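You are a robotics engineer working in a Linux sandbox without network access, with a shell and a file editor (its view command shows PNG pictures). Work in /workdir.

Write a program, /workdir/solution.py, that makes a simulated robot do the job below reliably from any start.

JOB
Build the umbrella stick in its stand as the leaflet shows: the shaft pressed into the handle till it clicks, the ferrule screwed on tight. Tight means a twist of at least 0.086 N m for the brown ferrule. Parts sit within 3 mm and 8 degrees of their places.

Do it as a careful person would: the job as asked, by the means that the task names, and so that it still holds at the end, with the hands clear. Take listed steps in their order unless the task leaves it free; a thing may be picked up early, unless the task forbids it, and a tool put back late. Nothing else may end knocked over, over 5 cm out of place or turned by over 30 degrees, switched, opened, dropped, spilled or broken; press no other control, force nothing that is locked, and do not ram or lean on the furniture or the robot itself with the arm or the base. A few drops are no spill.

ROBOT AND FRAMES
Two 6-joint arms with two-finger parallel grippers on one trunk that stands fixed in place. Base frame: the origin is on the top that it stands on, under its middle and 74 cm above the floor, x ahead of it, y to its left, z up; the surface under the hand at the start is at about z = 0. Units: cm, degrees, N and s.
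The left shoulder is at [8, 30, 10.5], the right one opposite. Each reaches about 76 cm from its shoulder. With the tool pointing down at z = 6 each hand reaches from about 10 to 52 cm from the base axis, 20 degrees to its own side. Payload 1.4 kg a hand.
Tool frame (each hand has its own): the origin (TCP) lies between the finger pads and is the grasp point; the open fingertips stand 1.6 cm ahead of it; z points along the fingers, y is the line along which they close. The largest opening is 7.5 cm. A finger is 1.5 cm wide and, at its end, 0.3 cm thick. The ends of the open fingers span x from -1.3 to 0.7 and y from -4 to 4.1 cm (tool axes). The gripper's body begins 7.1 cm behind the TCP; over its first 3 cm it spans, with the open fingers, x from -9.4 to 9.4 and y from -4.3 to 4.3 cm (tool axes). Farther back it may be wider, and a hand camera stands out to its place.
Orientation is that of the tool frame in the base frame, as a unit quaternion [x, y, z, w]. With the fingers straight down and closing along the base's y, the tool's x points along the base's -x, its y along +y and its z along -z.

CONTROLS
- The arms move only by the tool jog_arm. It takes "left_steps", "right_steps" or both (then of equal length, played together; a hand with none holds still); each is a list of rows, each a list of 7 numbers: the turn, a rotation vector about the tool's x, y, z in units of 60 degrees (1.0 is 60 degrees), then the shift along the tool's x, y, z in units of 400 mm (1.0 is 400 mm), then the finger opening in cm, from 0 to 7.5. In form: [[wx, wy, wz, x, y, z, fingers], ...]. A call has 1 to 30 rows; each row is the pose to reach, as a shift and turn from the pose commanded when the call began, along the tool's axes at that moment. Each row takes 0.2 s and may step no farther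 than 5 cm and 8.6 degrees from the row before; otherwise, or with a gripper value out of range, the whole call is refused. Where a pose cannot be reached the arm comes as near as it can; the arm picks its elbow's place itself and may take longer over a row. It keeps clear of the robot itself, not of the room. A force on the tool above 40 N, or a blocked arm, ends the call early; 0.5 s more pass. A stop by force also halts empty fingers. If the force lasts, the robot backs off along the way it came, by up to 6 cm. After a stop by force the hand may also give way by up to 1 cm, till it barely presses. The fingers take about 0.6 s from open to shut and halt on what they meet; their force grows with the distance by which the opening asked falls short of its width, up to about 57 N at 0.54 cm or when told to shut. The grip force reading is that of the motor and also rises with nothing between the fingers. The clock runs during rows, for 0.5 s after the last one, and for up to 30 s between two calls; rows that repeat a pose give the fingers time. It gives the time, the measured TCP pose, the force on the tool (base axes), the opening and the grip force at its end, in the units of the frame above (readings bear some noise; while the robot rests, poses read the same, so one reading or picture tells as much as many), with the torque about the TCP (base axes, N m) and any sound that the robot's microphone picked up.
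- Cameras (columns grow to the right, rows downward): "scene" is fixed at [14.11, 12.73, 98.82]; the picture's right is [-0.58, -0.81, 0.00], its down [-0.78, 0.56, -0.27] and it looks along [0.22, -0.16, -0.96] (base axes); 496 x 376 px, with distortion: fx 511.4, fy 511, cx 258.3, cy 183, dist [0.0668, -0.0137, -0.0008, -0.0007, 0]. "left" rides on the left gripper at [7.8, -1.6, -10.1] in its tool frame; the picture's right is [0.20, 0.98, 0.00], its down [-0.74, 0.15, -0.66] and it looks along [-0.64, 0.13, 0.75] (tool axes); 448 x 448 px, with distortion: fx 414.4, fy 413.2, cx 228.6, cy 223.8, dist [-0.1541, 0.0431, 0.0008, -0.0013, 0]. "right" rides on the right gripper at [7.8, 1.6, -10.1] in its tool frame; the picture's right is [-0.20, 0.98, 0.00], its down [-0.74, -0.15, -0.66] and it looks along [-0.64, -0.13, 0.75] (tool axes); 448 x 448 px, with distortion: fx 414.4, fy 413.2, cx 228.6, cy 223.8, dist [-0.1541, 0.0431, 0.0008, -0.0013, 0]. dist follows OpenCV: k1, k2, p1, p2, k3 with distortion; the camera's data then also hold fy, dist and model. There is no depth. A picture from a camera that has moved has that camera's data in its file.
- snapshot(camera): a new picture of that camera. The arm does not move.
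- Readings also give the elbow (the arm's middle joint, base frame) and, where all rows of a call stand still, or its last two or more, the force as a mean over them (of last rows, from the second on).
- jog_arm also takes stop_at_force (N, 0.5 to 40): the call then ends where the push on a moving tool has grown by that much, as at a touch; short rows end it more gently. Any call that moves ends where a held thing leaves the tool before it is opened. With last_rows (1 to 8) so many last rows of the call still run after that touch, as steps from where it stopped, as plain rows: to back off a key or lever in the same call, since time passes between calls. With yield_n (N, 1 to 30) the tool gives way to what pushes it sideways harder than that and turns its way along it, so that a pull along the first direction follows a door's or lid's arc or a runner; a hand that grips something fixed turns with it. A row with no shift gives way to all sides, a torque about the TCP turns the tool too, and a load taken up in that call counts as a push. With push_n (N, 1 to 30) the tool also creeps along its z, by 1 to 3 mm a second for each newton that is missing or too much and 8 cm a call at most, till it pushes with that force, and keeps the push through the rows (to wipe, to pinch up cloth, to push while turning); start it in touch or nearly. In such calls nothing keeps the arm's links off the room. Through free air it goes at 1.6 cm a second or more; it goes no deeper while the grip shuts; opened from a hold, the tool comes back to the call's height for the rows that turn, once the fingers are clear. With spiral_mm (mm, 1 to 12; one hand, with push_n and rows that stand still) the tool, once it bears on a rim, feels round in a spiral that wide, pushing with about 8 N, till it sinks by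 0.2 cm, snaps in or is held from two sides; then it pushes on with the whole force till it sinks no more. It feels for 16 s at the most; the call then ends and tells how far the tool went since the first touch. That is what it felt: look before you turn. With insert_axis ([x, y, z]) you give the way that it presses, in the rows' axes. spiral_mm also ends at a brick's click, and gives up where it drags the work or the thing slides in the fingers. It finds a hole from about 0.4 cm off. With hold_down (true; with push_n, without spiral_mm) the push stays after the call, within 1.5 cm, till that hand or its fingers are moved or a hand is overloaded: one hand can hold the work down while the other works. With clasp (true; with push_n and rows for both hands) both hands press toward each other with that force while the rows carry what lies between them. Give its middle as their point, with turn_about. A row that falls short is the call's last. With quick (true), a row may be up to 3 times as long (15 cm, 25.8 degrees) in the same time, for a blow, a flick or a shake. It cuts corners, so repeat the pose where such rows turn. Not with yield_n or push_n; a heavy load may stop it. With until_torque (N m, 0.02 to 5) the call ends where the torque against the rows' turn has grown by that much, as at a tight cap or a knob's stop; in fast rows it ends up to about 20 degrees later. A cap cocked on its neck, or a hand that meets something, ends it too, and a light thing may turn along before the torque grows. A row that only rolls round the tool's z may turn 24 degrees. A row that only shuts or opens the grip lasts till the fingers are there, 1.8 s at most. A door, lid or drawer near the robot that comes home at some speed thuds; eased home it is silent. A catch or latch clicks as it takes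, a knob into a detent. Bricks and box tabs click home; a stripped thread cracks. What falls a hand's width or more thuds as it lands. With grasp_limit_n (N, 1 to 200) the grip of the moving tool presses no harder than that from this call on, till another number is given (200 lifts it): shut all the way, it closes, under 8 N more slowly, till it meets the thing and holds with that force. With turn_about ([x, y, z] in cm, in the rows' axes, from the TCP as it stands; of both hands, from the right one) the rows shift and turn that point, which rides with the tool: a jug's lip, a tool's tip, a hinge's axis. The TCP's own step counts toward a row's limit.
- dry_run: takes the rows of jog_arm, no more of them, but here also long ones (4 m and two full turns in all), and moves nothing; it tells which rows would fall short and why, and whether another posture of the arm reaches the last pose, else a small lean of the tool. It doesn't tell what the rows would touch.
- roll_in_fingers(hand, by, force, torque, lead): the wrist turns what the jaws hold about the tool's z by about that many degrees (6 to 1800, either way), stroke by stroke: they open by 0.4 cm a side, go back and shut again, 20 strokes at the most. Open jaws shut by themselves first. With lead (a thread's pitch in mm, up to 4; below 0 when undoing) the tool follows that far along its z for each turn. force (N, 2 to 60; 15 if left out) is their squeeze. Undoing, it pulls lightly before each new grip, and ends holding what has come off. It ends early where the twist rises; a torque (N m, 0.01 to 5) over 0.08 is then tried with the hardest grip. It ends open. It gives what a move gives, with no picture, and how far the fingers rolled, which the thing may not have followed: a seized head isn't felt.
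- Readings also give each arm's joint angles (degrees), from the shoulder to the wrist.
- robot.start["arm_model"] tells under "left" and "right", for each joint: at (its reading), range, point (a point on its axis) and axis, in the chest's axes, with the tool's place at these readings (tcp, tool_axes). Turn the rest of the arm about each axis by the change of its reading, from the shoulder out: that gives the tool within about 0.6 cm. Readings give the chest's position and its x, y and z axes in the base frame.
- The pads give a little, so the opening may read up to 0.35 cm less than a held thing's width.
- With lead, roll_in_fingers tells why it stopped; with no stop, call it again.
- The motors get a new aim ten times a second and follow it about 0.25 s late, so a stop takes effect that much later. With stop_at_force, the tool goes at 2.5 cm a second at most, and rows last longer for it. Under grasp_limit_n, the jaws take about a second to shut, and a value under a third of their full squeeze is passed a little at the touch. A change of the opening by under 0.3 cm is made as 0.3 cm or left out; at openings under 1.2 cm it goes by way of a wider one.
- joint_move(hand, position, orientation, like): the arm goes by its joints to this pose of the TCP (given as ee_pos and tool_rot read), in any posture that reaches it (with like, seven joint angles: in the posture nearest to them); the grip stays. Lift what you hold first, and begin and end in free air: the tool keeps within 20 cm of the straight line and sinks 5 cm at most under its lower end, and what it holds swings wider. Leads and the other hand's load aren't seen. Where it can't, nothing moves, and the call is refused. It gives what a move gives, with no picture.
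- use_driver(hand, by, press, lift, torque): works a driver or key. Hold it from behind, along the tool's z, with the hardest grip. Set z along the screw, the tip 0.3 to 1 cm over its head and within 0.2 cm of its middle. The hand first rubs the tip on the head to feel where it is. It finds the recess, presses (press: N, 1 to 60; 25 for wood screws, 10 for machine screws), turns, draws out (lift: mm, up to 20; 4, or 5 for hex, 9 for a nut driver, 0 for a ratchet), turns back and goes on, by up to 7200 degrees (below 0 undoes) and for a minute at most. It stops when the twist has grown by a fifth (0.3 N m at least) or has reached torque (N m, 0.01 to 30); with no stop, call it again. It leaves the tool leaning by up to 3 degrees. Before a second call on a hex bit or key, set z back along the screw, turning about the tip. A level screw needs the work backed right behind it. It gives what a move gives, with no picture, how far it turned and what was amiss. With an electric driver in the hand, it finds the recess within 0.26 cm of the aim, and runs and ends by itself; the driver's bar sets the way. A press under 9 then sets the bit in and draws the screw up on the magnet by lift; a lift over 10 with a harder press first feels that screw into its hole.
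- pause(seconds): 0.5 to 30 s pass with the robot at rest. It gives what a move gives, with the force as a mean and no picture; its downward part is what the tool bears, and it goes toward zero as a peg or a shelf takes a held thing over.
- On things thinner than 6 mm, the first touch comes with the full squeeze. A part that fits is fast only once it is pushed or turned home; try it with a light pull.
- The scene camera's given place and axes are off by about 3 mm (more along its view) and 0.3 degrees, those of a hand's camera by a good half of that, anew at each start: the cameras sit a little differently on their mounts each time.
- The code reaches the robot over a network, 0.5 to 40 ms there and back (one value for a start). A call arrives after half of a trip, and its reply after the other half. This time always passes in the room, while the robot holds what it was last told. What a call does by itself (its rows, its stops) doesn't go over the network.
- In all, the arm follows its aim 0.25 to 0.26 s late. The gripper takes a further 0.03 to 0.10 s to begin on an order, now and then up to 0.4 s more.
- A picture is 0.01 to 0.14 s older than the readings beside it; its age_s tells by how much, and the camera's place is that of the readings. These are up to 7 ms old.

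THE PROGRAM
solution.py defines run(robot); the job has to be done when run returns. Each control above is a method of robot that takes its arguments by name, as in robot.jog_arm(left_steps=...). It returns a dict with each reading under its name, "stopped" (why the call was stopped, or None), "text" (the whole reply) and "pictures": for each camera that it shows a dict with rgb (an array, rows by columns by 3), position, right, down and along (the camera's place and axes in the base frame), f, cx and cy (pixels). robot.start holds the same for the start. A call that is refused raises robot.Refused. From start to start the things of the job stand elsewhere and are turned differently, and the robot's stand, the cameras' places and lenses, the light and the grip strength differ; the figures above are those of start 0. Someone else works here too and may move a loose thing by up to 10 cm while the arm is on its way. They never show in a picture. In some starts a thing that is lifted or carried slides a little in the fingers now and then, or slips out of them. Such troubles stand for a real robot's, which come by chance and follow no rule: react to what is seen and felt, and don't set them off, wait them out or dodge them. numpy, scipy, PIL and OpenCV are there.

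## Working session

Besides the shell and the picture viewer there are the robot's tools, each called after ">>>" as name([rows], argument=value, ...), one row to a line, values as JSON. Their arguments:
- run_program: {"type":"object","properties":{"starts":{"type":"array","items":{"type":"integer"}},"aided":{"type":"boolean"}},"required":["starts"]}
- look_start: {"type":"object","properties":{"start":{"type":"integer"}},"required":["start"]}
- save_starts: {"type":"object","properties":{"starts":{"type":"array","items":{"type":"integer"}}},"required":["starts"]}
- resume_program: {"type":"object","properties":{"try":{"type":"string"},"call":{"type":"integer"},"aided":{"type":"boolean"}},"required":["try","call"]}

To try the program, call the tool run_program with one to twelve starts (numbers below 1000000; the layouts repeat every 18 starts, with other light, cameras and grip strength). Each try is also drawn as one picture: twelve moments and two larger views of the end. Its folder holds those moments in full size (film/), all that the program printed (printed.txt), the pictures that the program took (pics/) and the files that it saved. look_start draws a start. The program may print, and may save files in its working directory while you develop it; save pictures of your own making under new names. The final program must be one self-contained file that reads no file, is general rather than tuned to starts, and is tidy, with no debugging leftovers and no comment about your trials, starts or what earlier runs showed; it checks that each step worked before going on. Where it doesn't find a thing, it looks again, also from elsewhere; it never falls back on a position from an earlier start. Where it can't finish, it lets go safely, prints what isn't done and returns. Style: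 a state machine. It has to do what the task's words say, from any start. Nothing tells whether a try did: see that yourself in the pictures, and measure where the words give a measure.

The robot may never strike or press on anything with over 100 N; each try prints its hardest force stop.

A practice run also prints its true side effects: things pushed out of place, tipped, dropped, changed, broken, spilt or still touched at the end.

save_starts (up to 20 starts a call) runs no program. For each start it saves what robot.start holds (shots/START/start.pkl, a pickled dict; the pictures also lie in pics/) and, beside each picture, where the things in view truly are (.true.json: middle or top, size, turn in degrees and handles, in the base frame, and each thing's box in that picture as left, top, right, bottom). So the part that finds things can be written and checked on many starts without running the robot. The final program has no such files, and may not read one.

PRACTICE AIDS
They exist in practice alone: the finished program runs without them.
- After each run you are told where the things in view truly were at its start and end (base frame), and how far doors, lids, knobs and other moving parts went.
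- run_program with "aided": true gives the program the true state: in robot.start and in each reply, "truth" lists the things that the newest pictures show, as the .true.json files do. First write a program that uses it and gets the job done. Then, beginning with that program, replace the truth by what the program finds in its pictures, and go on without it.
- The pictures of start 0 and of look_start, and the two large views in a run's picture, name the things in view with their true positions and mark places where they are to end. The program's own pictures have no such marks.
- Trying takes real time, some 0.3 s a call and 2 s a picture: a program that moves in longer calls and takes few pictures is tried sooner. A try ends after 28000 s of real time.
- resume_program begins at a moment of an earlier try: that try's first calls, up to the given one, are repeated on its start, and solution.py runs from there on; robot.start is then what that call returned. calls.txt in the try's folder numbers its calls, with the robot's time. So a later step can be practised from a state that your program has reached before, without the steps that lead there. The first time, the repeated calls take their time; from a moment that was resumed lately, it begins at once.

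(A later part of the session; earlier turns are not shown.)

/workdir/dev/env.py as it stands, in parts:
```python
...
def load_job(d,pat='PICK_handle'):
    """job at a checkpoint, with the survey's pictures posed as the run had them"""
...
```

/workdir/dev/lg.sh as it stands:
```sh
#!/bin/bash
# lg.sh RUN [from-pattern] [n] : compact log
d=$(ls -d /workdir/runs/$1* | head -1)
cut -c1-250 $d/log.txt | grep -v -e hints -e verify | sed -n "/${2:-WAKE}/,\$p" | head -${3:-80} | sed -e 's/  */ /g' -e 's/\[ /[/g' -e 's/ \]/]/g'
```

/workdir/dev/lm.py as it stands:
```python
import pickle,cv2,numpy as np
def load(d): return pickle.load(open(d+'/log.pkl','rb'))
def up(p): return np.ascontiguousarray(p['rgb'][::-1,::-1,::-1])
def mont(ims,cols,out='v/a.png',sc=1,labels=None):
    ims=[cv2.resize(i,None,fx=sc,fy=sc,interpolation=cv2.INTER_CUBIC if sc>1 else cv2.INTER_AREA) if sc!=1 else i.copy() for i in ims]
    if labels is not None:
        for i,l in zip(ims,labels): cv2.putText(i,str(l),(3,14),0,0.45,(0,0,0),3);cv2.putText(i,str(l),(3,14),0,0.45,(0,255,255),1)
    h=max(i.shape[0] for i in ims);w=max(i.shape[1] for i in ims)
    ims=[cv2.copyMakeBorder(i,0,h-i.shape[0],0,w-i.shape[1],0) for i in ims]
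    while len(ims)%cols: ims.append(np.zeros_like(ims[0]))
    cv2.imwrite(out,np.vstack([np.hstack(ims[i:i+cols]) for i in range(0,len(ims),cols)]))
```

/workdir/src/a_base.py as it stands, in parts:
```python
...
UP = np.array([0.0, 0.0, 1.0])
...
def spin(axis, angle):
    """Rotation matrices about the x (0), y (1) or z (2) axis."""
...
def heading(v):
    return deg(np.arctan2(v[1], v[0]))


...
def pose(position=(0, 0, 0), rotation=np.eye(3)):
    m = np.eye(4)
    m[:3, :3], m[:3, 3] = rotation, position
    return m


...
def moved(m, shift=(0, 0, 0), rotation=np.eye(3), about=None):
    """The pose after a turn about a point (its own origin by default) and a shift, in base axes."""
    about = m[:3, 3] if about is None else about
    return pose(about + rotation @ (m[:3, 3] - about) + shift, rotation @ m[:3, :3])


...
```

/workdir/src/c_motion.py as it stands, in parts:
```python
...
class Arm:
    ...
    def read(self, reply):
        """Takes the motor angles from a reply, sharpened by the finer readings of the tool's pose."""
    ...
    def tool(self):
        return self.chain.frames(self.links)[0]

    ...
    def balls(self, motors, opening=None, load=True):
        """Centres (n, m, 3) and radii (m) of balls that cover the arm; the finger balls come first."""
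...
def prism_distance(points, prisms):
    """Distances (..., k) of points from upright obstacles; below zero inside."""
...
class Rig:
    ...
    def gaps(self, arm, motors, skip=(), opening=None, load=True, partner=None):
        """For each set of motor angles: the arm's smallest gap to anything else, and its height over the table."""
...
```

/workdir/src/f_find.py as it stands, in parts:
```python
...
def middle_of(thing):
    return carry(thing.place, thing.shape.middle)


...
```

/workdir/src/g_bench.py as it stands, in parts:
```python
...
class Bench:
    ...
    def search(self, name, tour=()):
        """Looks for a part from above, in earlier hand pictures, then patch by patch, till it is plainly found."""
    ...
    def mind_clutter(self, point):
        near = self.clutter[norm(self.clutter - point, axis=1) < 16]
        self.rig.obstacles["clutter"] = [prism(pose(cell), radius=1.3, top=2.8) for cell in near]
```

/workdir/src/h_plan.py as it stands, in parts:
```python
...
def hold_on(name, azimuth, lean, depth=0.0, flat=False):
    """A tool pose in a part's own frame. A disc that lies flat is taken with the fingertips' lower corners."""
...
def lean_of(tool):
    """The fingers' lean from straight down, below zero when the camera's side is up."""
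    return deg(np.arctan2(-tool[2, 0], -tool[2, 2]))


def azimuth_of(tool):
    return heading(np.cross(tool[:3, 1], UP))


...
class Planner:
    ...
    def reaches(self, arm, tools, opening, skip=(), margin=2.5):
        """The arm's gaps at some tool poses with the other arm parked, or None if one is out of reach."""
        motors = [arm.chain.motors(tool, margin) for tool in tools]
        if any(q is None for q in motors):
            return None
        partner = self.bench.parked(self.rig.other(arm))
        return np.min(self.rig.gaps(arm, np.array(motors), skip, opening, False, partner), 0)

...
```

```bash
cd /workdir && cat > dev/bind_stats.py <<'E'
import glob,re,os,numpy as np
n=0
for d in sorted(glob.glob('/workdir/runs/02[2-9]*')+glob.glob('/workdir/runs/03*')):
    f=d+'/log.txt'
    if not os.path.exists(f): continue
    cur=[];name=None
    for l in list(open(f))+['== END x']:
        if '== ' in l:
            if any(c[0]>c[1]+.45 for c in cur[:-1]) or (cur and cur[-1][0]>cur[-1][1]+.6): print(os.path.basename(d)[:3],d.split('start')[1],name,' '.join('%.1f/%.1f(%.1f,%.1f)'%c for c in cur)[:190])
            n+=bool(cur);cur=[];name=l.split()[-1]
        m=re.search(r'lowered (\S+) for (\S+) \[(.*?)\]',l)
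        if m: cur.append((float(m[1]),float(m[2]),*map(float,m[3].split())))
print(n)
E
python dev/bind_stats.py | tail -50; bash dev/lg.sh 030_start350 "on stand 19.72 .0.15" 150 | grep -v "REPLY None\|on stand\|hints\|verify" | cut -c1-230 | head -60
```

```text
028 326 washer 19.9/19.4(0.3,-0.3) 19.9/19.4(0.4,-0.3) 20.0/19.4(0.2,-0.2) 20.0/19.4(0.3,-0.2) 19.9/19.4(0.4,-0.2)
028 327 notch 20.0/18.9(0.5,-0.5) 19.0/19.2(0.0,-0.0) 17.8/18.1(0.0,-0.0)
028 327 washer 19.9/19.4(0.3,-0.4) 19.9/19.4(0.3,-0.4) 19.9/19.4(0.2,-0.3) 19.9/19.4(0.2,-0.4) 19.9/19.4(0.3,-0.2)
028 328 notch 19.9/18.7(0.5,0.4) 18.9/19.1(0.1,0.1) 17.9/18.1(0.1,0.0)
028 328 washer 20.0/19.4(0.4,-0.3) 19.9/19.4(0.3,-0.3) 19.9/19.4(0.4,-0.2) 20.0/19.4(0.5,-0.3)
029 329 notch 19.9/18.7(0.5,0.4) 20.0/19.1(0.1,0.4) 19.1/19.1(-0.1,0.1) 18.0/18.1(-0.0,0.1)
029 329 washer 20.0/19.4(0.5,-0.3) 20.0/19.4(0.3,-0.2) 20.0/19.4(0.3,-0.2) 20.0/19.4(0.4,-0.3) 20.0/19.4(0.4,-0.2)
029 330 handle 1.2/0.8(0.0,-0.1) 1.2/0.7(0.0,-0.1) 1.2/0.7(0.0,-0.0) 1.2/0.7(0.0,-0.0) 1.2/0.7(-0.0,-0.1) 1.2/0.7(-0.0,-0.1)
029 330 notch 20.0/19.0(0.5,-0.4) 18.8/18.9(0.1,0.0) 17.8/18.1(0.1,-0.0)
029 330 washer 19.9/19.4(0.2,-0.2) 19.9/19.4(0.2,-0.2) 19.5/19.4(-0.0,0.0)
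029 331 notch 19.9/19.1(0.4,-0.4) 18.8/19.1(0.0,-0.1) 17.8/18.1(0.1,-0.1)
029 331 washer 19.9/19.4(0.2,-0.2) 19.9/19.4(0.3,-0.2) 19.9/19.4(0.3,-0.2) 19.9/19.4(0.3,-0.3) 19.9/19.4(0.4,-0.1)
029 332 notch 20.0/18.8(0.5,0.3) 18.8/18.9(-0.0,0.1) 18.0/18.1(0.0,0.1)
029 332 washer 20.0/19.4(0.4,-0.3) 19.3/19.4(0.1,-0.0)
029 333 notch 19.9/18.6(0.4,0.5) 19.9/19.0(0.3,0.3) 19.9/19.1(0.4,0.3) 19.9/19.1(0.4,0.3)
029 333 notch 20.0/18.8(0.6,0.4) 20.0/19.1(0.3,0.4) 18.8/19.0(0.2,-0.1) 18.0/18.1(0.1,-0.1)
029 333 washer 19.9/19.4(0.4,-0.4) 19.9/19.4(0.3,-0.3) 19.1/19.4(0.0,-0.0)
029 334 notch 20.1/18.5(0.5,0.5) 20.0/19.2(0.1,0.2) 18.9/18.9(0.0,-0.0) 18.0/18.1(0.0,-0.0)
029 334 washer 19.9/19.4(0.3,-0.3) 19.9/19.4(0.2,-0.3) 20.0/19.4(0.4,-0.4) 19.9/19.4(0.2,-0.3) 19.9/19.4(0.2,-0.3) 20.0/19.4(0.4,-0.1)
029 336 notch 20.2/18.6(0.4,0.5) 19.9/19.0(0.1,0.3) 19.9/19.1(0.3,0.1) 19.8/18.9(0.2,0.2)
029 336 washer 19.9/19.4(0.3,0.2) 19.9/19.4(0.3,0.2) 19.9/19.4(0.1,0.2) 20.0/19.4(0.3,0.2) 19.9/19.4(0.1,0.3)
029 337 washer 19.9/19.4(0.3,-0.2) 19.9/19.4(0.3,-0.2) 19.9/19.4(0.4,-0.3) 19.9/19.4(0.2,-0.3) 19.9/19.4(0.2,-0.3) 19.9/19.4(0.3,-0.3)
029 338 notch 20.0/18.7(0.4,0.4) 20.0/19.1(0.1,0.3) 19.7/19.2(0.1,0.1) 18.6/18.5(0.1,-0.1) 17.9/18.1(0.1,-0.1)
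029 338 washer 19.9/19.4(0.3,-0.2) 19.9/19.4(0.3,-0.2) 19.9/19.4(0.3,-0.2) 19.8/19.4(0.2,-0.2)
029 339 notch 19.9/18.6(0.3,-0.5) 18.7/18.8(-0.1,0.0) 18.2/18.1(0.0,-0.0)
029 339 washer 19.9/19.4(0.2,-0.2) 19.9/19.4(0.1,-0.3) 19.9/19.4(0.2,-0.3) 19.4/19.4(0.1,0.0)
029 340 notch 20.0/18.7(0.4,0.5) 20.0/19.1(0.3,0.4) 19.5/19.1(0.4,0.5) 18.3/18.3(0.0,0.0)
029 340 washer 19.9/19.4(0.4,-0.3) 19.9/19.4(0.2,-0.1) 19.9/19.4(0.3,-0.2) 20.0/19.4(0.2,-0.2) 20.0/19.4(0.3,-0.2)
030 341 notch 19.9/18.7(0.6,-0.5) 19.5/18.9(0.2,-0.2) 18.2/18.3(0.0,0.1)
030 341 washer 20.0/19.4(0.3,0.4) 20.0/19.4(0.3,0.4) 20.0/19.4(0.2,0.4) 20.0/19.4(0.5,0.4) 20.1/19.4(0.5,0.4)
030 342 notch 20.0/18.7(0.5,0.4) 20.0/18.9(0.3,0.5) 20.0/19.1(0.3,0.3) 20.0/18.9(0.3,0.2)
030 343 washer 19.9/19.4(0.4,-0.3) 19.9/19.4(0.4,-0.3) 19.9/19.4(0.5,-0.3) 19.2/19.4(-0.0,-0.1)
030 344 notch 19.9/18.8(0.4,0.4) 19.9/19.0(0.1,0.4) 20.0/19.1(0.4,0.2) 20.0/19.0(0.2,0.3)
030 344 washer 19.9/19.4(0.4,-0.3) 19.9/19.4(0.2,-0.1) 19.9/19.4(0.5,-0.4) 19.2/19.4(0.1,0.0)
030 345 notch 20.0/19.1(0.5,-0.4) 20.0/19.2(0.4,-0.3) 20.0/19.0(0.4,-0.3) 19.7/19.2(0.5,-0.5) 18.2/18.5(0.1,0.0)
030 345 washer 19.9/19.4(0.3,-0.3) 19.9/19.4(0.2,-0.2) 19.9/19.4(0.3,-0.3) 19.9/19.4(0.2,-0.3) 19.3/19.4(0.1,0.0)
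030 346 spring 19.9/18.6(0.5,0.7) 18.9/19.1(0.1,0.0) 17.6/17.9(0.1,0.0) 14.4/14.7(0.2,-0.0) 12.4/12.7(0.1,-0.1) 10.5/10.8(0.1,-0.1)
030 346 washer 19.9/19.4(0.3,-0.3) 20.0/19.4(0.3,-0.2) 19.9/19.4(0.3,-0.2) 19.9/19.4(0.3,-0.2) 19.9/19.4(0.6,-0.4) 19.9/19.4(0.6,-0.4)
030 347 notch 20.0/18.7(0.5,0.3) 20.0/19.1(0.2,0.4) 20.0/19.0(0.3,0.3) 20.0/19.0(0.3,0.4)
030 347 washer 19.9/19.4(0.2,-0.2) 19.9/19.4(0.2,-0.2) 19.9/19.4(0.5,-0.4) 19.9/19.4(0.5,-0.4) 19.9/19.4(0.2,-0.3) 19.9/19.4(0.3,-0.1)
030 348 spring 18.1/18.5(0.2,0.0) 16.6/14.8(1.0,0.8) 16.6/15.7(0.6,0.6) 15.3/15.6(0.2,0.0) 13.9/14.2(0.2,-0.0) 12.4/12.7(0.2,-0.0) 11.0/11.2(0.2,0.0)
030 348 washer 19.9/19.4(0.3,-0.2) 19.9/19.4(0.3,-0.2) 19.5/19.4(0.4,-0.4)
030 349 handle 2.3/0.7(-0.3,0.4) 2.3/1.3(-0.2,0.2) 1.6/1.2(-0.1,-0.0) 1.1/0.7(-0.1,0.1) 1.0/0.7(-0.1,0.1) 0.9/0.7(-0.1,0.0)
030 349 washer 19.9/19.4(0.3,-0.3) 19.9/19.4(0.3,-0.3) 19.9/19.4(0.3,-0.3) 19.9/19.4(0.2,-0.4) 19.9/19.4(0.3,-0.3) 19.9/19.4(0.2,-0.2)
030 350 washer 19.9/19.4(0.3,0.4) 19.9/19.4(0.3,0.4) 19.9/19.4(0.2,0.3) 19.9/19.4(0.3,0.4) 19.9/19.4(0.4,0.4)
030 350 washer 19.9/19.4(0.2,-0.2) 19.9/19.4(0.2,-0.2) 19.9/19.4(0.5,-0.5) 19.9/19.4(0.5,-0.5) 19.9/19.4(0.2,-0.3) 20.0/19.4(0.4,-0.2)
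030 351 spring 20.0/19.0(0.4,-0.5) 18.6/18.8(0.0,0.0) 17.7/17.9(0.0,0.0) 14.5/14.8(0.0,0.1) 12.4/12.7(0.1,0.1) 10.6/10.8(0.1,0.1)
030 351 notch 19.9/18.8(0.4,0.4) 19.9/19.1(0.3,0.3) 19.9/19.0(0.3,0.3) 19.9/19.1(0.3,0.3)
030 351 washer 19.9/19.4(0.3,-0.3) 19.9/19.4(0.3,-0.3) 20.0/19.4(0.3,-0.3) 20.0/19.4(0.2,-0.3) 20.0/19.4(0.3,-0.3)
592
[579 900s] TROUBLE it is not to be seen on the stand 
[579 900s] == RECOVER washer
[582 906s] == FIND washer
[586 914s] fixture board 1 0.96 [37.5 -11.5 0.] 0 1
[586 914s] fixture board 2 0.89 [32.52 19.39 0.] 177 1
[592 928s] == PICK washer
[592 928s] grasp left True 7.5 lean 38 world 38 az -48 open 4.5 [30.28 8.8 0.7]
[596 936s] glance 116 0.84 [-0.02 -0.02 0.] [-0. -0. -0.11] <31.1 8.3 1.0 t0 y-156>
[599 939s] glance 117 0.81 [0.01 -0.01 0.02] [-0. -0. -0.29] <31.1 8.3 1.0 t0 y-156>
[602 945s] sank 0.45 dq [-0.04 0.94 -0. -0.03 -0.02 -0.03] [0.2 1.1 1.9]
[604 947s] gripped 2.78 7.9
[606 951s] lifted 118 2.69 0.72 <31.5 8.7 5.7 t0 y-153>
[606 951s] == THREAD washer
[610 961s] measure 119 [0.64 0.61 0.58 0.39 0.36 0.38 0.27 0.32 0.3] held [-0.05 0.06 0.01] -0.1 target [-0.03 -0.11 -0.05] [0.1 -0.1] rel [0.05 0.34 23.62] tilt 0.6 <35.0 4.8 23.8 t1 y-147>
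[613 964s] measure 120 [0.7 0.67 0.64] held [-0.02 0.01 0.03] -0.1 target [0.01 -0.01 0.] [0.3 -0.1] rel [0.24 0.03 21.65] tilt 0.2 <35.2 4.5 21.8 t1 y-147>
[613 964s] settle 0 4.9
[617 966s] measure 121 [0.69 0.64 0.61] held [-0.01 0.01 0.01] -0.1 target [0.06 0.03 -0.03] [0.4 -0.2] rel [-0.16 0.03 21.87] tilt 0.4 <34.8 4.5 22.0 t1 y-147>
[617 966s] settle 0 1.2
[621 968s] measure 122 [0.74 0.67 0.62] held [0. -0. -0.01] 0.0 target [0.02 0.02 0.] [0.4 -0.1] rel [-0.13 0.01 21.67] tilt 0.2 <34.9 4.5 21.8 t1 y-147>
[622 970s] sank 1.19 dq [-0. 1.53 0.17 -0.11 -0.01 0.01] [-0.8 0. -0.2]
[624 970s] measure 123 [0.66 0.65 0.62] held [0.02 -0. -0.03] 0.1 target [0.03 -0.08 0.02] [0.5 -0.4] rel [0.03 -0.06 20.65] tilt 1.5 <35.1 4.3 20.8 t2 y-147>
[624 970s] enter 0 depth 0.68 beside 0.07
[625 974s] lowered 19.95 for 19.42 [0.2 -0.24]
[626 976s] lowered 19.89 for 19.42 [0.21 -0.24]
[628 976s] measure 124 [0.69 0.65 0.61] held [0.01 -0.02 -0.02] 0.3 target [0.18 -0.16 -0.04] [1.1 -0.5] rel [0. -0.07 19.94] tilt 1.7 <35.3 4.2 20.1 t1 y-148>
[631 981s] lowered 19.92 for 19.42 [0.51 -0.48]
[632 983s] lowered 19.89 for 19.42 [0.5 -0.46]
[634 983s] measure 125 [0.64 0.65 0.62 0.47 0.43 0.36 0.29 0.3 0.32] held [-0.03 0.01 0.05] 0.1 target [0.59 -0.46 -0.04] [1.7 -1.1] rel [-0.03 -0.02 19.91] tilt 3.3 <35.6 4.0 20.1 t1 y-148>
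[638 989s] lowered 19.92 for 19.42 [0.23 -0.3]
[640 989s] measure 126 [0.69 0.64 0.6] held [0.02 -0.01 -0.04] 0.2 target [0.24 -0.2 -0.02] [1.3 -0.5] rel [-0.04 -0.07 19.95] tilt 2.1 <35.3 4.2 20.1 t1 y-148>
[642 994s] lowered 19.97 for 19.42 [0.39 -0.24]
[644 994s] measure 127 [0.65 0.6 0.58 0.37 0.41 0.27 0.31 0.26 0.34] held [0.02 0. -0.03] 0.1 target [0.28 -0.22 0.07] [1.3 -0.7] rel [0.09 0.01 19.91] tilt 2.7 <35.5 4.3 20.1 t1 y-148>
[649 1003s] == CHECK washer
[651 1003s] == NEXT washer
[651 1003s] == PICK rosette
[651 1003s] grasp right True 7.5 lean 38 world 38 az 65 open 5.4 [26.13 22.39 1.85]
[656 1014s] glance 129 0.84 [0.01 0.03 0.05] [-0. 0. 1.31] <27.1 21.9 2.1 t0 y-93>
[659 1017s] glance 130 0.81 [-0.06 0.04 0.01] [-0. 0. 1.43] <27.1 21.9 2.1 t0 y-93>
[668 1027s] settle 8 2.2
[670 1029s] gripped 3.66 9.0
[672 1033s] lifted 131 3.66 0.7 <27.1 21.6 5.6 t2 y-93>
[672 1033s] == THREAD rosette
[676 1041s] measure 132 [0.52 0.55 0.5 0.34 0.35 0.28 0.36 0.31 0.34] held [-0.06 -0.02 0.09] 0.1 target [-0.21 0.16 -0.02] [0.1 -0.2] rel [0.26 0.22 23.07] tilt 2.0 <35.3 4.7 23.2 t2 y-110>
[679 1045s] measure 133 [0.73 0.66 0.61] held [0.04 -0.01 -0.05] 0.1 target [0.16 -0.28 0.06] [0.3 -0.2] rel [0.39 0.08 21.29] tilt 1.6 <35.4 4.5 21.5 t2 y-110>
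[679 1045s] settle 0 6.1
[687 1054s] settle 8 3.0
[689 1054s] measure 134 [0.66 0.61 0.59] held [-0.01 0.01 0.01] 0.0 target [0.09 0.08 -0.05] [0.5 -0.1] rel [-0.03 -0.21 21.6] tilt 0.9 <35.0 4.3 21.7 t1 y-107>
[689 1054s] settle 0 2.2
[697 1062s] settle 8 1.5
[699 1062s] measure 135 [0.68 0.62 0.57] held [0.02 -0.01 -0.03] 0.0 target [-0.02 -0.05 0.02] [0.4 -0.1] rel [0.03 -0.07 21.47] tilt 0.9 <35.1 4.4 21.6 t2 y-102>
[700 1064s] sank 0.99 dq [-0.06 2.03 -0.09 -0.01 0. 0.01] [-3.6 -2.4 -2.4]
[702 1064s] measure 136 [0.69 0.64 0.6] held [0.03 -0.01 -0.03] 0.0 target [0.23 0.15 0.01] [1. 0.5] rel [0.08 -0. 19.99] tilt 2.2 <35.4 4.6 20.2 t3 y-102>
[702 1064s] enter 0 depth 1.34 beside 0.08
[704 1069s] == CHECK rosette
[706 1069s] == NEXT rosette
[706 1069s] == PICK cap
[706 1069s] grasp right True 7.5 lean 38 world 27 az -0 open 4.9 [31.17 -14.44 1.98]
[711 1080s] glance 138 0.73 [0.03 -0.01 0.03] [0.48 -1.74 -1.79] <31.8 -15.0 2.3 t0 y-90>
[714 1084s] glance 139 0.65 [0.01 0.04 0.01] [-0.2 0.31 -0.5] <31.8 -15.0 2.3 t0 y-90>
[719 1091s] gripped 3.17 5.5
```

```bash
cd /workdir && cat > /tmp/h342.py <<'E'
exec(open('/workdir/dev/env.py').read())
job,s,V,X=load_job('030_start342','0525_PICK_washer' [5:]);b,rig,P=job.bench,job.rig,job.planner
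t=b.things['washer'];print(t.place[:3,3],list(rig.obstacles),[len(a.refused) for a in rig.arms],rig.wall)
b.mind_clutter(middle_of(t));name='washer'
for arm in rig.arms:
  for lean in (32,38,44):
    hold=hold_on(name,0,lean,0,False)
    stand=b.things['stand'].place;radial = heading(stand[:3, 3] - arm.chain.base) - azimuth_of(hold)
    for dy in (0,25,-25):
        place=pose(stand[:3,3],spin(2,radial+dy));tools=[moved(place,UP*z)@hold for z in (18.62,23.53)];skip=["stick", "later", "stand", name]
        g=P.reaches(arm,tools,3.8,skip,4)
        who=[k for k in rig.obstacles if g is not None and P.reaches(arm,tools,3.8,skip+[k],4).min()>g.min()+.01]
        print(arm.hand,lean,dy,g,who)
print(b.clutter, rig.obstacles.get('clutter'))
E
OMP_NUM_THREADS=1 python /tmp/h342.py | head -50 | cut -c1-300
```

```text
[45.43 -6.08  1.92] ['robot', 'stand', 'board 1', 'board 2', 'holder', 'rosette', 'washer', 'ferrule', 'cap', 'clutter', 'stick', 'notch'] [0, 0] [[ 0.02  0.5  -0.87 61.31]
 [-1.    0.01 -0.02 30.34]
 [ 0.    0.87  0.5  14.66]
 [ 0.    0.    0.    1.  ]]
left 32 0 [0.74 2.04] ['notch']
left 32 25 [0.73 2.04] ['notch']
left 32 -25 [0.73 2.04] ['notch']
left 38 0 [0.74 2.01] ['notch']
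left 38 25 [0.73 2.  ] ['notch']
left 38 -25 [0.73 2.  ] ['notch']
left 44 0 [0.74 1.97] ['notch']
left 44 25 [0.74 1.97] ['notch']
left 44 -25 [0.74 1.97] ['notch']
right 32 0 [0.74 2.04] ['notch']
right 32 25 None []
right 32 -25 None []
right 38 0 [0.74 2.01] ['notch']
right 38 25 [0.73 2.  ] ['notch']
right 38 -25 [0.73 2.  ] ['notch']
right 44 0 [0.74 1.97] ['notch']
right 44 25 [0.74 1.97] ['notch']
right 44 -25 [0.74 1.97] ['notch']
[[ 11.5  43.    1. ]
 [ 13.   43.    1. ]
 [ 14.5  43.    1. ]
 [ 16.   43.    1. ]
 [ 17.5  43.    1. ]
 [ 19.   43.    1. ]
 [ 20.5  43.    1. ]
 [ 22.   43.    1. ]
 [ 23.5  43.    1. ]
 [ 25.   43.    1. ]
 [ 26.5 -36.5   1. ]
 [ 26.5 -32.    1. ]
 [ 26.5 -30.5   1. ]
 [ 26.5 -26.    1. ]
 [ 26.5 -24.5   1. ]
 [ 28.  -38.    1. ]
 [ 28.  -36.5   1. ]
 [ 28.  -35.    1. ]
 [ 28.  -32.    1. ]
 [ 28.  -30.5   1. ]
 [ 28.  -29.    1. ]
 [ 28.  -26.    1. ]
 [ 28.  -24.5   1. ]
 [ 29.5 -38.    1. ]
 [ 29.5 -36.5   1. ]
 [ 29.5 -35.    1. ]
 [ 29.5 -32.    1. ]
 [ 29.5 -30.5   1. ]
```

```bash
cd /workdir && cat > dev/hang_stats.py <<'E'
import glob,re,os,numpy as np,collections
C=dict(cup=7.3,spring=8.0,runner=11.5,sleeve=14.8,notch=18.0,washer=18.8,rosette=19.0,cap=19.6)
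T=collections.defaultdict(lambda:[0,0,[]])
for d in sorted(glob.glob('/workdir/runs/0[123]*')):
    f=d+'/log.txt'
    if not os.path.exists(f): continue
    h=None;name=None;first=False
    for l in open(f):
        if '== THREAD' in l: name=l.split()[-1];h=None
        if '== CHECK' in l: first=True
        elif '== ' in l and 'THREAD' not in l: h=None
        m=re.search(r'enter \d depth (\S+)',l)
        if m and name: h=21.33-float(m[1]) if h is None or h>20.9 else h
        m=re.search(r'lowered (\S+) for',l)
        if m: h=float(m[1])
        m=re.search(r'on stand .*?<(\S+) (\S+) (\S+) t(\d+)',l)
        if m and first and h and name in C:
            first=False;bad=float(m[3])>C[name]+.35
            k=name,'above' if h>20.15 else 'at' if h>19.75 else 'below';T[k][0]+=1;T[k][1]+=bad
            if bad: T[k][2].append((os.path.basename(d)[:3]+'_'+d.split('start')[1],h,float(m[3]),int(m[4])))
for k in sorted(T): print(k,*T[k])
E
python dev/hang_stats.py | cut -c1-260;  bash dev/lg.sh 030_start350 "== PICK cap" 70 | grep -v "REPLY None\|on stand\|hints\|verify" | cut -c1-230 | head -40;  bash dev/lg.sh 030_start342 "== CHECK notch" 40 | grep -v "REPLY None" | cut -c1-150 | head -24
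```

```text
('cap', 'above') 24 0 []
('cap', 'at') 47 0 []
('cap', 'below') 4 0 []
('cup', 'below') 82 0 []
('notch', 'at') 19 4 [('017_26', 19.87, 20.6, 1), ('027_315', 19.97, 20.6, 0), ('029_333', 19.94, 20.6, 0), ('030_342', 20.03, 20.6, 1)]
('notch', 'below') 63 0 []
('rosette', 'at') 74 0 []
('rosette', 'below') 3 0 []
('runner', 'below') 79 0 []
('sleeve', 'below') 78 0 []
('spring', 'below') 81 1 [('026_305', 18.07, 18.6, 1)]
('washer', 'at') 50 1 [('030_350', 19.92, 19.7, 14)]
('washer', 'below') 29 0 []
[706 1069s] == PICK cap
[706 1069s] grasp right True 7.5 lean 38 world 27 az -0 open 4.9 [31.17 -14.44 1.98]
[711 1080s] glance 138 0.73 [0.03 -0.01 0.03] [0.48 -1.74 -1.79] <31.8 -15.0 2.3 t0 y-90>
[714 1084s] glance 139 0.65 [0.01 0.04 0.01] [-0.2 0.31 -0.5] <31.8 -15.0 2.3 t0 y-90>
[719 1091s] gripped 3.17 5.5
[721 1094s] lifted 140 3.17 0.28 <31.7 -15.2 7.5 t0 y-90>
[721 1094s] == THREAD cap
[725 1104s] measure 141 [0.47 0.45 0.4 0.53 0.24 0.46 0.31 0.38 0.31] held [-0. -0.02 0.1] -9.5 target [-0.01 0.09 -0.04] [0.2 0.1] rel [-0.22 0.31 23.31] tilt 9.0 <34.8 4.8 23.7 t9 y-36>
[729 1112s] measure 142 [0.74 0.67 0.62] held [-0.01 0.01 -0.01] -0.4 target [-0.06 -0.08 0.01] [0.2 -0.] rel [0.66 -0.2 22.11] tilt 0.6 <35.7 4.3 22.5 t0 y-36>
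[729 1112s] settle 0 12.6
[736 1118s] TROUBLE a move ended early: out of reach 
[736 1118s] == RECOVER cap
[737 1123s] == THREAD cap
[737 1123s] TROUBLE it sits in the fingers so that it cannot be brought to the stand 
[737 1123s] == RECOVER cap
[737 1123s] == SET_ASIDE cap
[737 1123s] resting place [22. -0. 0.] [-0. 0. 1.] 28.003790655580115
[738 1130s] REPLY stopped in row 23 (right hand): the arm was blocked (hand on something outside); the commanded pose is now the measured one ['stops so far: 1', 'stopped in row 23 (right hand): the arm was blocked (hand on someth
[739 1130s] TRAVEL a move ended early: stopped in row 23 (right hand): the arm was blocked (hand on something outside); the commanded pose is now the measured one [[62.77 42.28 39.08 76.53 85.82 -8.3]
 [63.67 22.42 70.47 59.1 84.75 -14.8]
 [58.8 -0.21 115.42 36.66 81.31 -21.27]]
[739 1130s] TROUBLE a move ended early: stopped in row 23 (right hand): the arm was blocked (hand on something outside); the commanded pose is now the measured one 
[739 1130s] == RECOVER cap
[740 1133s] == SET_ASIDE cap
[740 1133s] resting place [22. -0. 0.] [-0. 0. 1.] 28.003790655580115
[741 1137s] REPLY stopped in row 10 (right hand): the arm was blocked (hand on something outside); the commanded pose is now the measured one ['stops so far: 2', 'stopped in row 10 (right hand): the arm was blocked (hand on someth
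[742 1137s] TRAVEL a move ended early: stopped in row 10 (right hand): the arm was blocked (hand on something outside); the commanded pose is now the measured one [[57.53 -3.71 105.32 20.53 84.37 -22.53]
 [58.8 -0.21 115.42 36.66 81.31 -21.27]]
[742 1137s] TROUBLE a move ended early: stopped in row 10 (right hand): the arm was blocked (hand on something outside); the commanded pose is now the measured one 
[742 1137s] == RECOVER cap
[743 1140s] == SET_ASIDE cap
[743 1140s] resting place [22. -0. 0.] [-0. 0. 1.] 28.003790655580115
[752 1160s] == NEXT cap
[752 1160s] == PICK cap
[752 1160s] grasp right True 7.5 lean 32 world 26 az 38 open 4.9 [22.12 -0.18 -0.02]
[756 1166s] glance 143 0.83 [0.07 0.02 0.07] [-0.86 0.45 -0.12] <22.9 -0.7 0.4 t0 y-3>
[759 1169s] glance 144 0.72 [0.01 0.02 0.03] [-0.73 1.24 -0.46] <22.9 -0.7 0.4 t0 y-3>
[768 1179s] settle 8 1.3
[769 1181s] sank 0.45 dq [-0.06 0.42 0.04 0.01 0. 0.03] [-3. -1.4 3.9]
[771 1183s] gripped 3.13 4.6
[472 762s] == CHECK notch
[474 762s] on stand 17.32 [0.09 0.11] 79 <35.0 4.6 20.6 t1 y11> <35.0 4.5 3.6 t0 y0>
[477 770s] on stand 17.32 [0.16] 80 <35.0 4.6 20.6 t1 y11> <35.0 4.5 3.6 t0 y0>
[480 775s] on stand 17.32 [0.09] 81 <35.0 4.6 20.6 t1 y11> <35.0 4.5 3.6 t0 y0>
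[482 780s] on stand 17.32 [0.13] 82 <35.0 4.6 20.6 t1 y11> <35.0 4.5 3.6 t0 y0>
[482 780s] on stand 17.92 [0.07 0.16 0.18 0.09 0.11] 83 <35.0 4.6 20.6 t1 y11> <35.0 4.5 3.6 t0 y0>
[482 780s] on stand 18.42 [0.14 0.21 0.16 0.08 0.16] 84 <35.0 4.6 20.6 t1 y11> <35.0 4.5 3.6 t0 y0>
[482 780s] on stand 18.92 [0.21 0.29 0.21 0.16 0.27] 85 <35.0 4.6 20.6 t1 y11> <35.0 4.5 3.6 t0 y0>
[482 780s] on stand 19.42 [0.27 0.36 0.38 0.33 0.38] 86 <35.0 4.6 20.6 t1 y11> <35.0 4.5 3.6 t0 y0>
[482 780s] on stand 19.92 [0.63 0.61 0.59 0.59 0.58] 87 <35.0 4.6 20.6 t1 y11> <35.0 4.5 3.6 t0 y0>
[482 780s] on stand 20.42 [0.3 0.35 0.33 0.41 0.41] 88 <35.0 4.6 20.6 t1 y11> <35.0 4.5 3.6 t0 y0>
[482 780s] on stand 20.92 [0.18 0.22 0.23 0.25 0.35] 89 <35.0 4.6 20.6 t1 y11> <35.0 4.5 3.6 t0 y0>
[482 780s] on stand 21.42 [0.08 0.06 0.14 0.24 0.21] 90 <35.0 4.6 20.6 t1 y11> <35.0 4.5 3.6 t0 y0>
[482 780s] == PICK notch
[482 780s] grasp left True 7.5 lean 38 world 38 az -47 open 4.1 [35.02 5.16 19.92]
[486 789s] glance 91 0.7 [-0. -0.04 0.05] [0. 0. -0.81] <35.0 4.6 20.6 t1 y11>
[489 792s] glance 92 0.71 [0.03 0.01 0.03] [0. 0. 0.27] <35.0 4.6 20.6 t1 y11>
[493 799s] gripped 0.5 0.7
[493 799s] TROUBLE the fingers did not close on it 
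[493 799s] == RECOVER notch
[496 804s] == CHECK notch
[498 804s] on stand 17.32 [0.55 0.] 93 <35.0 4.6 18.0 t0 y10> <35.0 4.5 3.6 t0 y-1>
[498 804s] == NEXT notch
[498 804s] == PICK washer
```

```bash
cd /workdir && cat > /tmp/h350.py <<'E'
exec(open('/workdir/dev/env.py').read())
job,s,V,X=load_job('030_start350','0737_SET_ASIDE_cap'[5:]);b,rig,P=job.bench,job.rig,job.planner
S=dict(X['states']);a=rig.right
print(a.chain.low,a.chain.high)
for c in range(724,744):
    if c in S:
        q=S[c]['right'][0];t=a.chain.tool(q);print(c,q,t[:3,3],round(lean_of(t)),round(azimuth_of(t)),S[c]['right'][1],X['aims'].get(c,(0,''))[1],rig.gaps(a,q)[0])
print(rig.obstacles['stick'],a.load.place,a.refused)
E
OMP_NUM_THREADS=1 python /tmp/h350.py | head -50 | cut -c1-260; sed -n '736,740p' runs/030_start350/calls.txt | cut -c1-400; ls runs/030_start350/film | head -20
```

```text
[-148.  -88.    2.  -88.    2. -118.] [173. 118. 175.  88. 178. 118.]
726 [49.32 34.1  34.79 81.69 89.09 -7.4 ] [34.55  4.42 23.26] 28 51 [-4.9 -5.2 -5.2] [48.88 33.08 37.14 80.32 89.46 -7.48] [-0.51]
727 [49.3  34.5  33.9  82.29 89.09 -7.4 ] [34.55  4.39 23.31] 28 51 [-4.2 -3.4 -4.2] [48.87 33.21 36.93 80.49 89.47 -7.49] [-0.66]
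730 [49.42 34.42 34.82 83.11 88.38 -7.87] [34.04  4.19 22.83] 27 52 [-2.9 -2.6 -3. ] [49.31 33.8  35.43 81.85 87.71 -7.76] [-0.93]
731 [49.43 34.46 34.36 82.88 87.81 -8.08] [34.03  4.42 23.05] 27 53 [-2.7 -3.5 -3.6] [49.31 33.55 35.97 81.49 87.49 -8.03] [-0.81]
732 [49.6  35.06 32.79 83.22 87.71 -8.27] [34.06  4.7  23.32] 28 53 [-4.1 -4.  -4. ] [49.27 33.7  35.68 81.63 87.3  -8.41] [-0.9]
733 [49.69 36.46 29.39 85.31 87.59 -8.6 ] [33.97  4.72 23.64] 28 53 [-3.5 -3.2 -4. ] [49.44 34.35 34.37 82.54 87.16 -8.65] [-1.42]
734 [49.54 38.61 25.7  87.48 87.5  -9.01] [34.14  4.73 23.48] 27 54 [-3.  -3.  -2.8] [49.44 35.96 31.3  84.55 87.09 -8.91] [-0.96]
735 [49.79 38.45 26.9  87.94 87.31 -9.5 ] [33.74  4.57 23.  ] 26 54 [2.4 2.1 1.9] [49.38 37.94 27.5  86.92 86.79 -9.48] [-1.22]
736 [49.76 38.5  26.88 87.96 87.42 -9.4 ] [33.77  4.54 22.97] 26 54 [0.7 0.7 0.1]  [-1.21]
737 [49.76 38.5  26.88 87.96 87.42 -9.4 ] [33.77  4.54 22.97] 26 54 [ 0.5 -0.3  0. ] [-39.65 -19.74  89.31  79.32  89.59   3.42] [-1.21]
738 [ 56.    -5.9  111.17  12.47  85.39 -23.7 ] [29.67  6.2  20.38] 60 69 [2.4 1.  0.6] [ 57.47  -1.69 117.01  34.79  79.97 -21.82] [0.69]
739 [ 55.88  -5.93 111.09  12.    86.53 -23.8 ] [30.1   6.08 20.62] 60 68 [ 1.2 -0.2 -0.6]  [0.61]
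740 [ 55.4   -5.87 107.56  15.66  85.92 -23.82] [30.22  5.96 22.09] 60 68 [-2.4 -1.8 -3.6] [ 55.32  -5.66 106.51  16.45  85.05 -23.65] [1.4]
741 [ 57.71  -5.8  110.4   14.8   84.21 -23.4 ] [28.06  6.75 20.1 ] 58 72 [ 1.1 -1.2  1. ] [ 59.21  -0.06 117.01  36.74  79.97 -20.56] [2.29]
742 [ 57.59  -5.85 110.36  14.45  85.   -23.48] [28.38  6.66 20.28] 59 71 [-0.5 -0.4 -0.2]  [1.97]
743 [ 57.07  -5.83 106.18  18.59  84.19 -23.51] [28.47  6.57 22.13] 59 72 [-1.6 -2.9 -2.9] [ 57.03  -5.57 105.42  19.13  83.52 -23.46] [2.79]
[[np.float64(34.146610260009766), np.float64(5.03590726852417), np.float64(0.9999711064195886), np.float64(0.0076017317752962), np.float64(0.9000016689300536), np.float64(0.8999999999999999), 0.6000000000000001, np.float64(6.3999999999999995)], [np.float64(34.
 [ 0.   -1.    0.   -0.02]
 [-0.47 -0.   -0.88  1.33]
 [ 0.    0.    0.    1.  ]] [array([ 50.46,  35.33,  29.84,  87.64,  86.33, -10.3 ])]
736 1118.5 s joint_move
737 1123.1 s jog_arm
738 1129.8 s jog_arm
739 1130.5 s joint_move
740 1133.0 s jog_arm
00_0s.png
01_25s.png
02_63s.png
03_154s.png
04_230s.png
05_322s.png
06_446s.png
07_606s.png
08_791s.png
09_964s.png
10_1130s.png
11_1280s.png
```

```bash
cd /workdir && cat >> /tmp/h350.py <<'E'
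P_=np.array([S[737]['right'][0],[62.77,42.28,39.08,76.53,85.82,-8.3],[63.67,22.42,70.47,59.1,84.75,-14.8],[58.8,-0.21,115.42,36.66,81.31,-21.27]])
a.refused=[]
for p,q in zip(P_,P_[1:]):
    for x in np.linspace(p,q,6)[1:]:
        t=a.chain.tool(x);c,r=a.balls(x);d=prism_distance(c,rig.obstacles['stick']).min(-1)[0]-r
        print('P',x,t[:3,3],round(lean_of(t)),round(azimuth_of(t)),rig.gaps(a,x)[0],d.argmin(),len(d),c[0,d.argmin()])
print('P',np.array(rig.obstacles['stick']))
E
OMP_NUM_THREADS=1 python /tmp/h350.py | tail -26 | cut -c1-200
```

```text
 [-0.47 -0.   -0.88  1.33]
 [ 0.    0.    0.    1.  ]] [array([ 50.46,  35.33,  29.84,  87.64,  86.33, -10.3 ])]
P [52.37 39.25 29.32 85.68 87.1  -9.18] [32.56  6.43 21.49] 25 57 [-0.37] 31 87 [33.96  5.08 21.29]
P [54.97 40.01 31.76 83.39 86.78 -8.96] [31.2   8.22 19.96] 24 59 [0.44] 31 87 [32.65  6.93 19.75]
P [57.57 40.77 34.2  81.1  86.46 -8.74] [29.69  9.89 18.38] 23 62 [1.82] 37 87 [31.34  8.04 20.35]
P [60.17 41.52 36.64 78.82 86.14 -8.52] [28.04 11.44 16.78] 22 64 [3.25] 40 87 [29.93  9.25 20.1 ]
P [62.77 42.28 39.08 76.53 85.82 -8.3 ] [26.27 12.85 15.14] 21 67 [4.63] 45 87 [28.5  10.15 20.61]
P [62.95 38.31 45.36 73.04 85.61 -9.6 ] [25.92 12.42 15.48] 22 68 [4.69] 45 87 [28.15  9.68 20.93]
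P [ 63.13  34.34  51.64  69.56  85.39 -10.9 ] [25.52 11.89 15.71] 23 70 [4.76] 45 87 [27.74  9.11 21.15]
P [ 63.31  30.36  57.91  66.07  85.18 -12.2 ] [25.08 11.25 15.84] 25 71 [4.85] 45 87 [27.29  8.44 21.27]
P [ 63.49  26.39  64.19  62.59  84.96 -13.5 ] [24.6  10.52 15.86] 26 73 [5.] 45 87 [26.8   7.67 21.27]
P [ 63.67  22.42  70.47  59.1   84.75 -14.8 ] [24.08  9.7  15.77] 27 74 [5.23] 45 87 [26.27  6.82 21.17]
P [ 62.7   17.89  79.46  54.61  84.06 -16.09] [23.93  7.96 14.59] 27 75 [4.8] 44 87 [26.57  6.62 20.8 ]
P [ 61.72  13.37  88.45  50.12  83.37 -17.39] [23.64  6.05 13.23] 27 75 [4.5] 43 87 [26.74  6.43 20.36]
P [ 60.75   8.84  97.44  45.64  82.69 -18.68] [23.2   4.   11.71] 28 76 [4.37] 42 87 [26.73  6.1  19.76]
P [ 59.77   4.32 106.43  41.15  82.   -19.98] [22.61  1.83 10.04] 28 76 [4.49] 41 87 [26.53  5.65 19.03]
P [ 58.8   -0.21 115.42  36.66  81.31 -21.27] [21.87 -0.44  8.21] 28 77 [5.41] 41 87 [25.75  3.37 17.23]
P [[34.15  5.04  1.    0.01  0.9   0.9   0.6   6.4 ]
 [34.15  5.04  0.79  0.61  0.    0.    0.38 21.33]
 [34.15  5.04  0.28  0.96  0.    0.    1.89  8.22]
 [34.15  5.04  0.88  0.48  0.    0.    0.6   9.3 ]
 [34.15  5.04  0.63  0.78  0.    0.    1.1  13.7 ]
 [34.15  5.04  0.77  0.64  0.    0.    0.68 15.9 ]
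 [34.15  5.04  0.46  0.89  0.    0.    1.16 18.62]
 [34.15  5.04  0.88  0.48  0.    0.    1.39 18.92]
 [34.15  5.04  0.88  0.48  0.    0.    1.85 19.22]]
```

View /workdir/runs/030_start350/film/10_1130s.png

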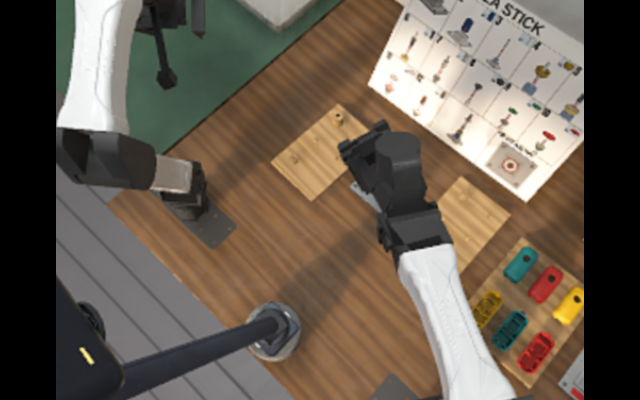

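```bash
cd /workdir && cat > dev/tilt_stats.py <<'E'
import glob,re,os,numpy as np,collections
n=collections.Counter()
for d in sorted(glob.glob('/workdir/runs/02[2-9]*')+glob.glob('/workdir/runs/03*')):
    f=d+'/log.txt'
    if not os.path.exists(f): continue
    name=None;g=None
    for l in open(f):
        if '== ' in l: name=l.split()[-1]
        m=re.search(r'grasp .* lean (\S+) world (\S+)',l)
        if m: g=float(m[1])-float(m[2]);n[name]+=1
        m=re.search(r'glance .*t(\d+) y',l)
        if m and g is not None:
            if (abs(g)>2 or int(m[1])>3) and name in('cap','washer','rosette','cup'): print(os.path.basename(d),name,'est',g,'true',m[1])
            g=None
print(n)
E
python dev/tilt_stats.py | head -40; grep -n "def note" -A32 src/g_bench.py
```

```text
022_start70 cap est 9.0 true 0
026_start221 cap est 8.0 true 0
028_start318 washer est -22.0 true 0
030_start345 cap est 4.0 true 0
030_start350 washer est 0.0 true 14
030_start350 cap est 11.0 true 0
030_start350 cap est 6.0 true 0
030_start350 cap est 6.0 true 0
Counter({'handle': 76, 'washer': 71, 'runner': 70, 'spring': 68, 'notch': 67, 'shaft': 66, 'cup': 66, 'sleeve': 63, 'cap': 62, 'ferrule': 62, 'rosette': 60})
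45:    def note(self, key, thing):
46-        self.things[key] = thing
47-        self.rig.obstacles[key] = footprint(thing)
48-
49-    def forget(self, key):
50-        self.things.pop(key, None), self.rig.obstacles.pop(key, None)
51-
52-    @property
53-    def boards(self):
54-        return [thing for thing in self.things.values() if thing.name == "board"]
55-
56-    def support(self, name, point):
57-        """The height at which a thing rests at a point of the table."""
58-        for fixture in self.things.values():
59-            local = carry(inverse(fixture.place), point)[:2]
60-            if fixture.name == "stand" and np.all(abs(local) < (4.2, 5.0)):
61-                return 0.8
62-            if fixture.name == "board" and np.all(abs(local) < (10, 6.25)):
63-                return 1.9 if name in DISCS and norm(PEGS[:, :2] - local, axis=1).min() < 1.3 else 0.9
64-        return 0.0
65-
66-    def lies_flat(self, thing):
67-        """Whether a disc lies on something that leaves no room under its rim."""
68-        if thing.name not in DISCS or tilt_of(thing) > 20 or self.is_mounted(thing):
69-            return False
70-        return self.support(thing.name, thing.place[:3, 3]) < 1.5
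71-
72-    def is_mounted(self, thing):
73-        return bool(norm((thing.place - self.things["stand"].place)[:2, 3]) < 1.5 and tilt_of(thing) < 20)
74-
75-    def screens(self, name, point):
76-        """The known things that may hide part of something at a point."""
77-        return [thing for key, thing in self.things.items()
```

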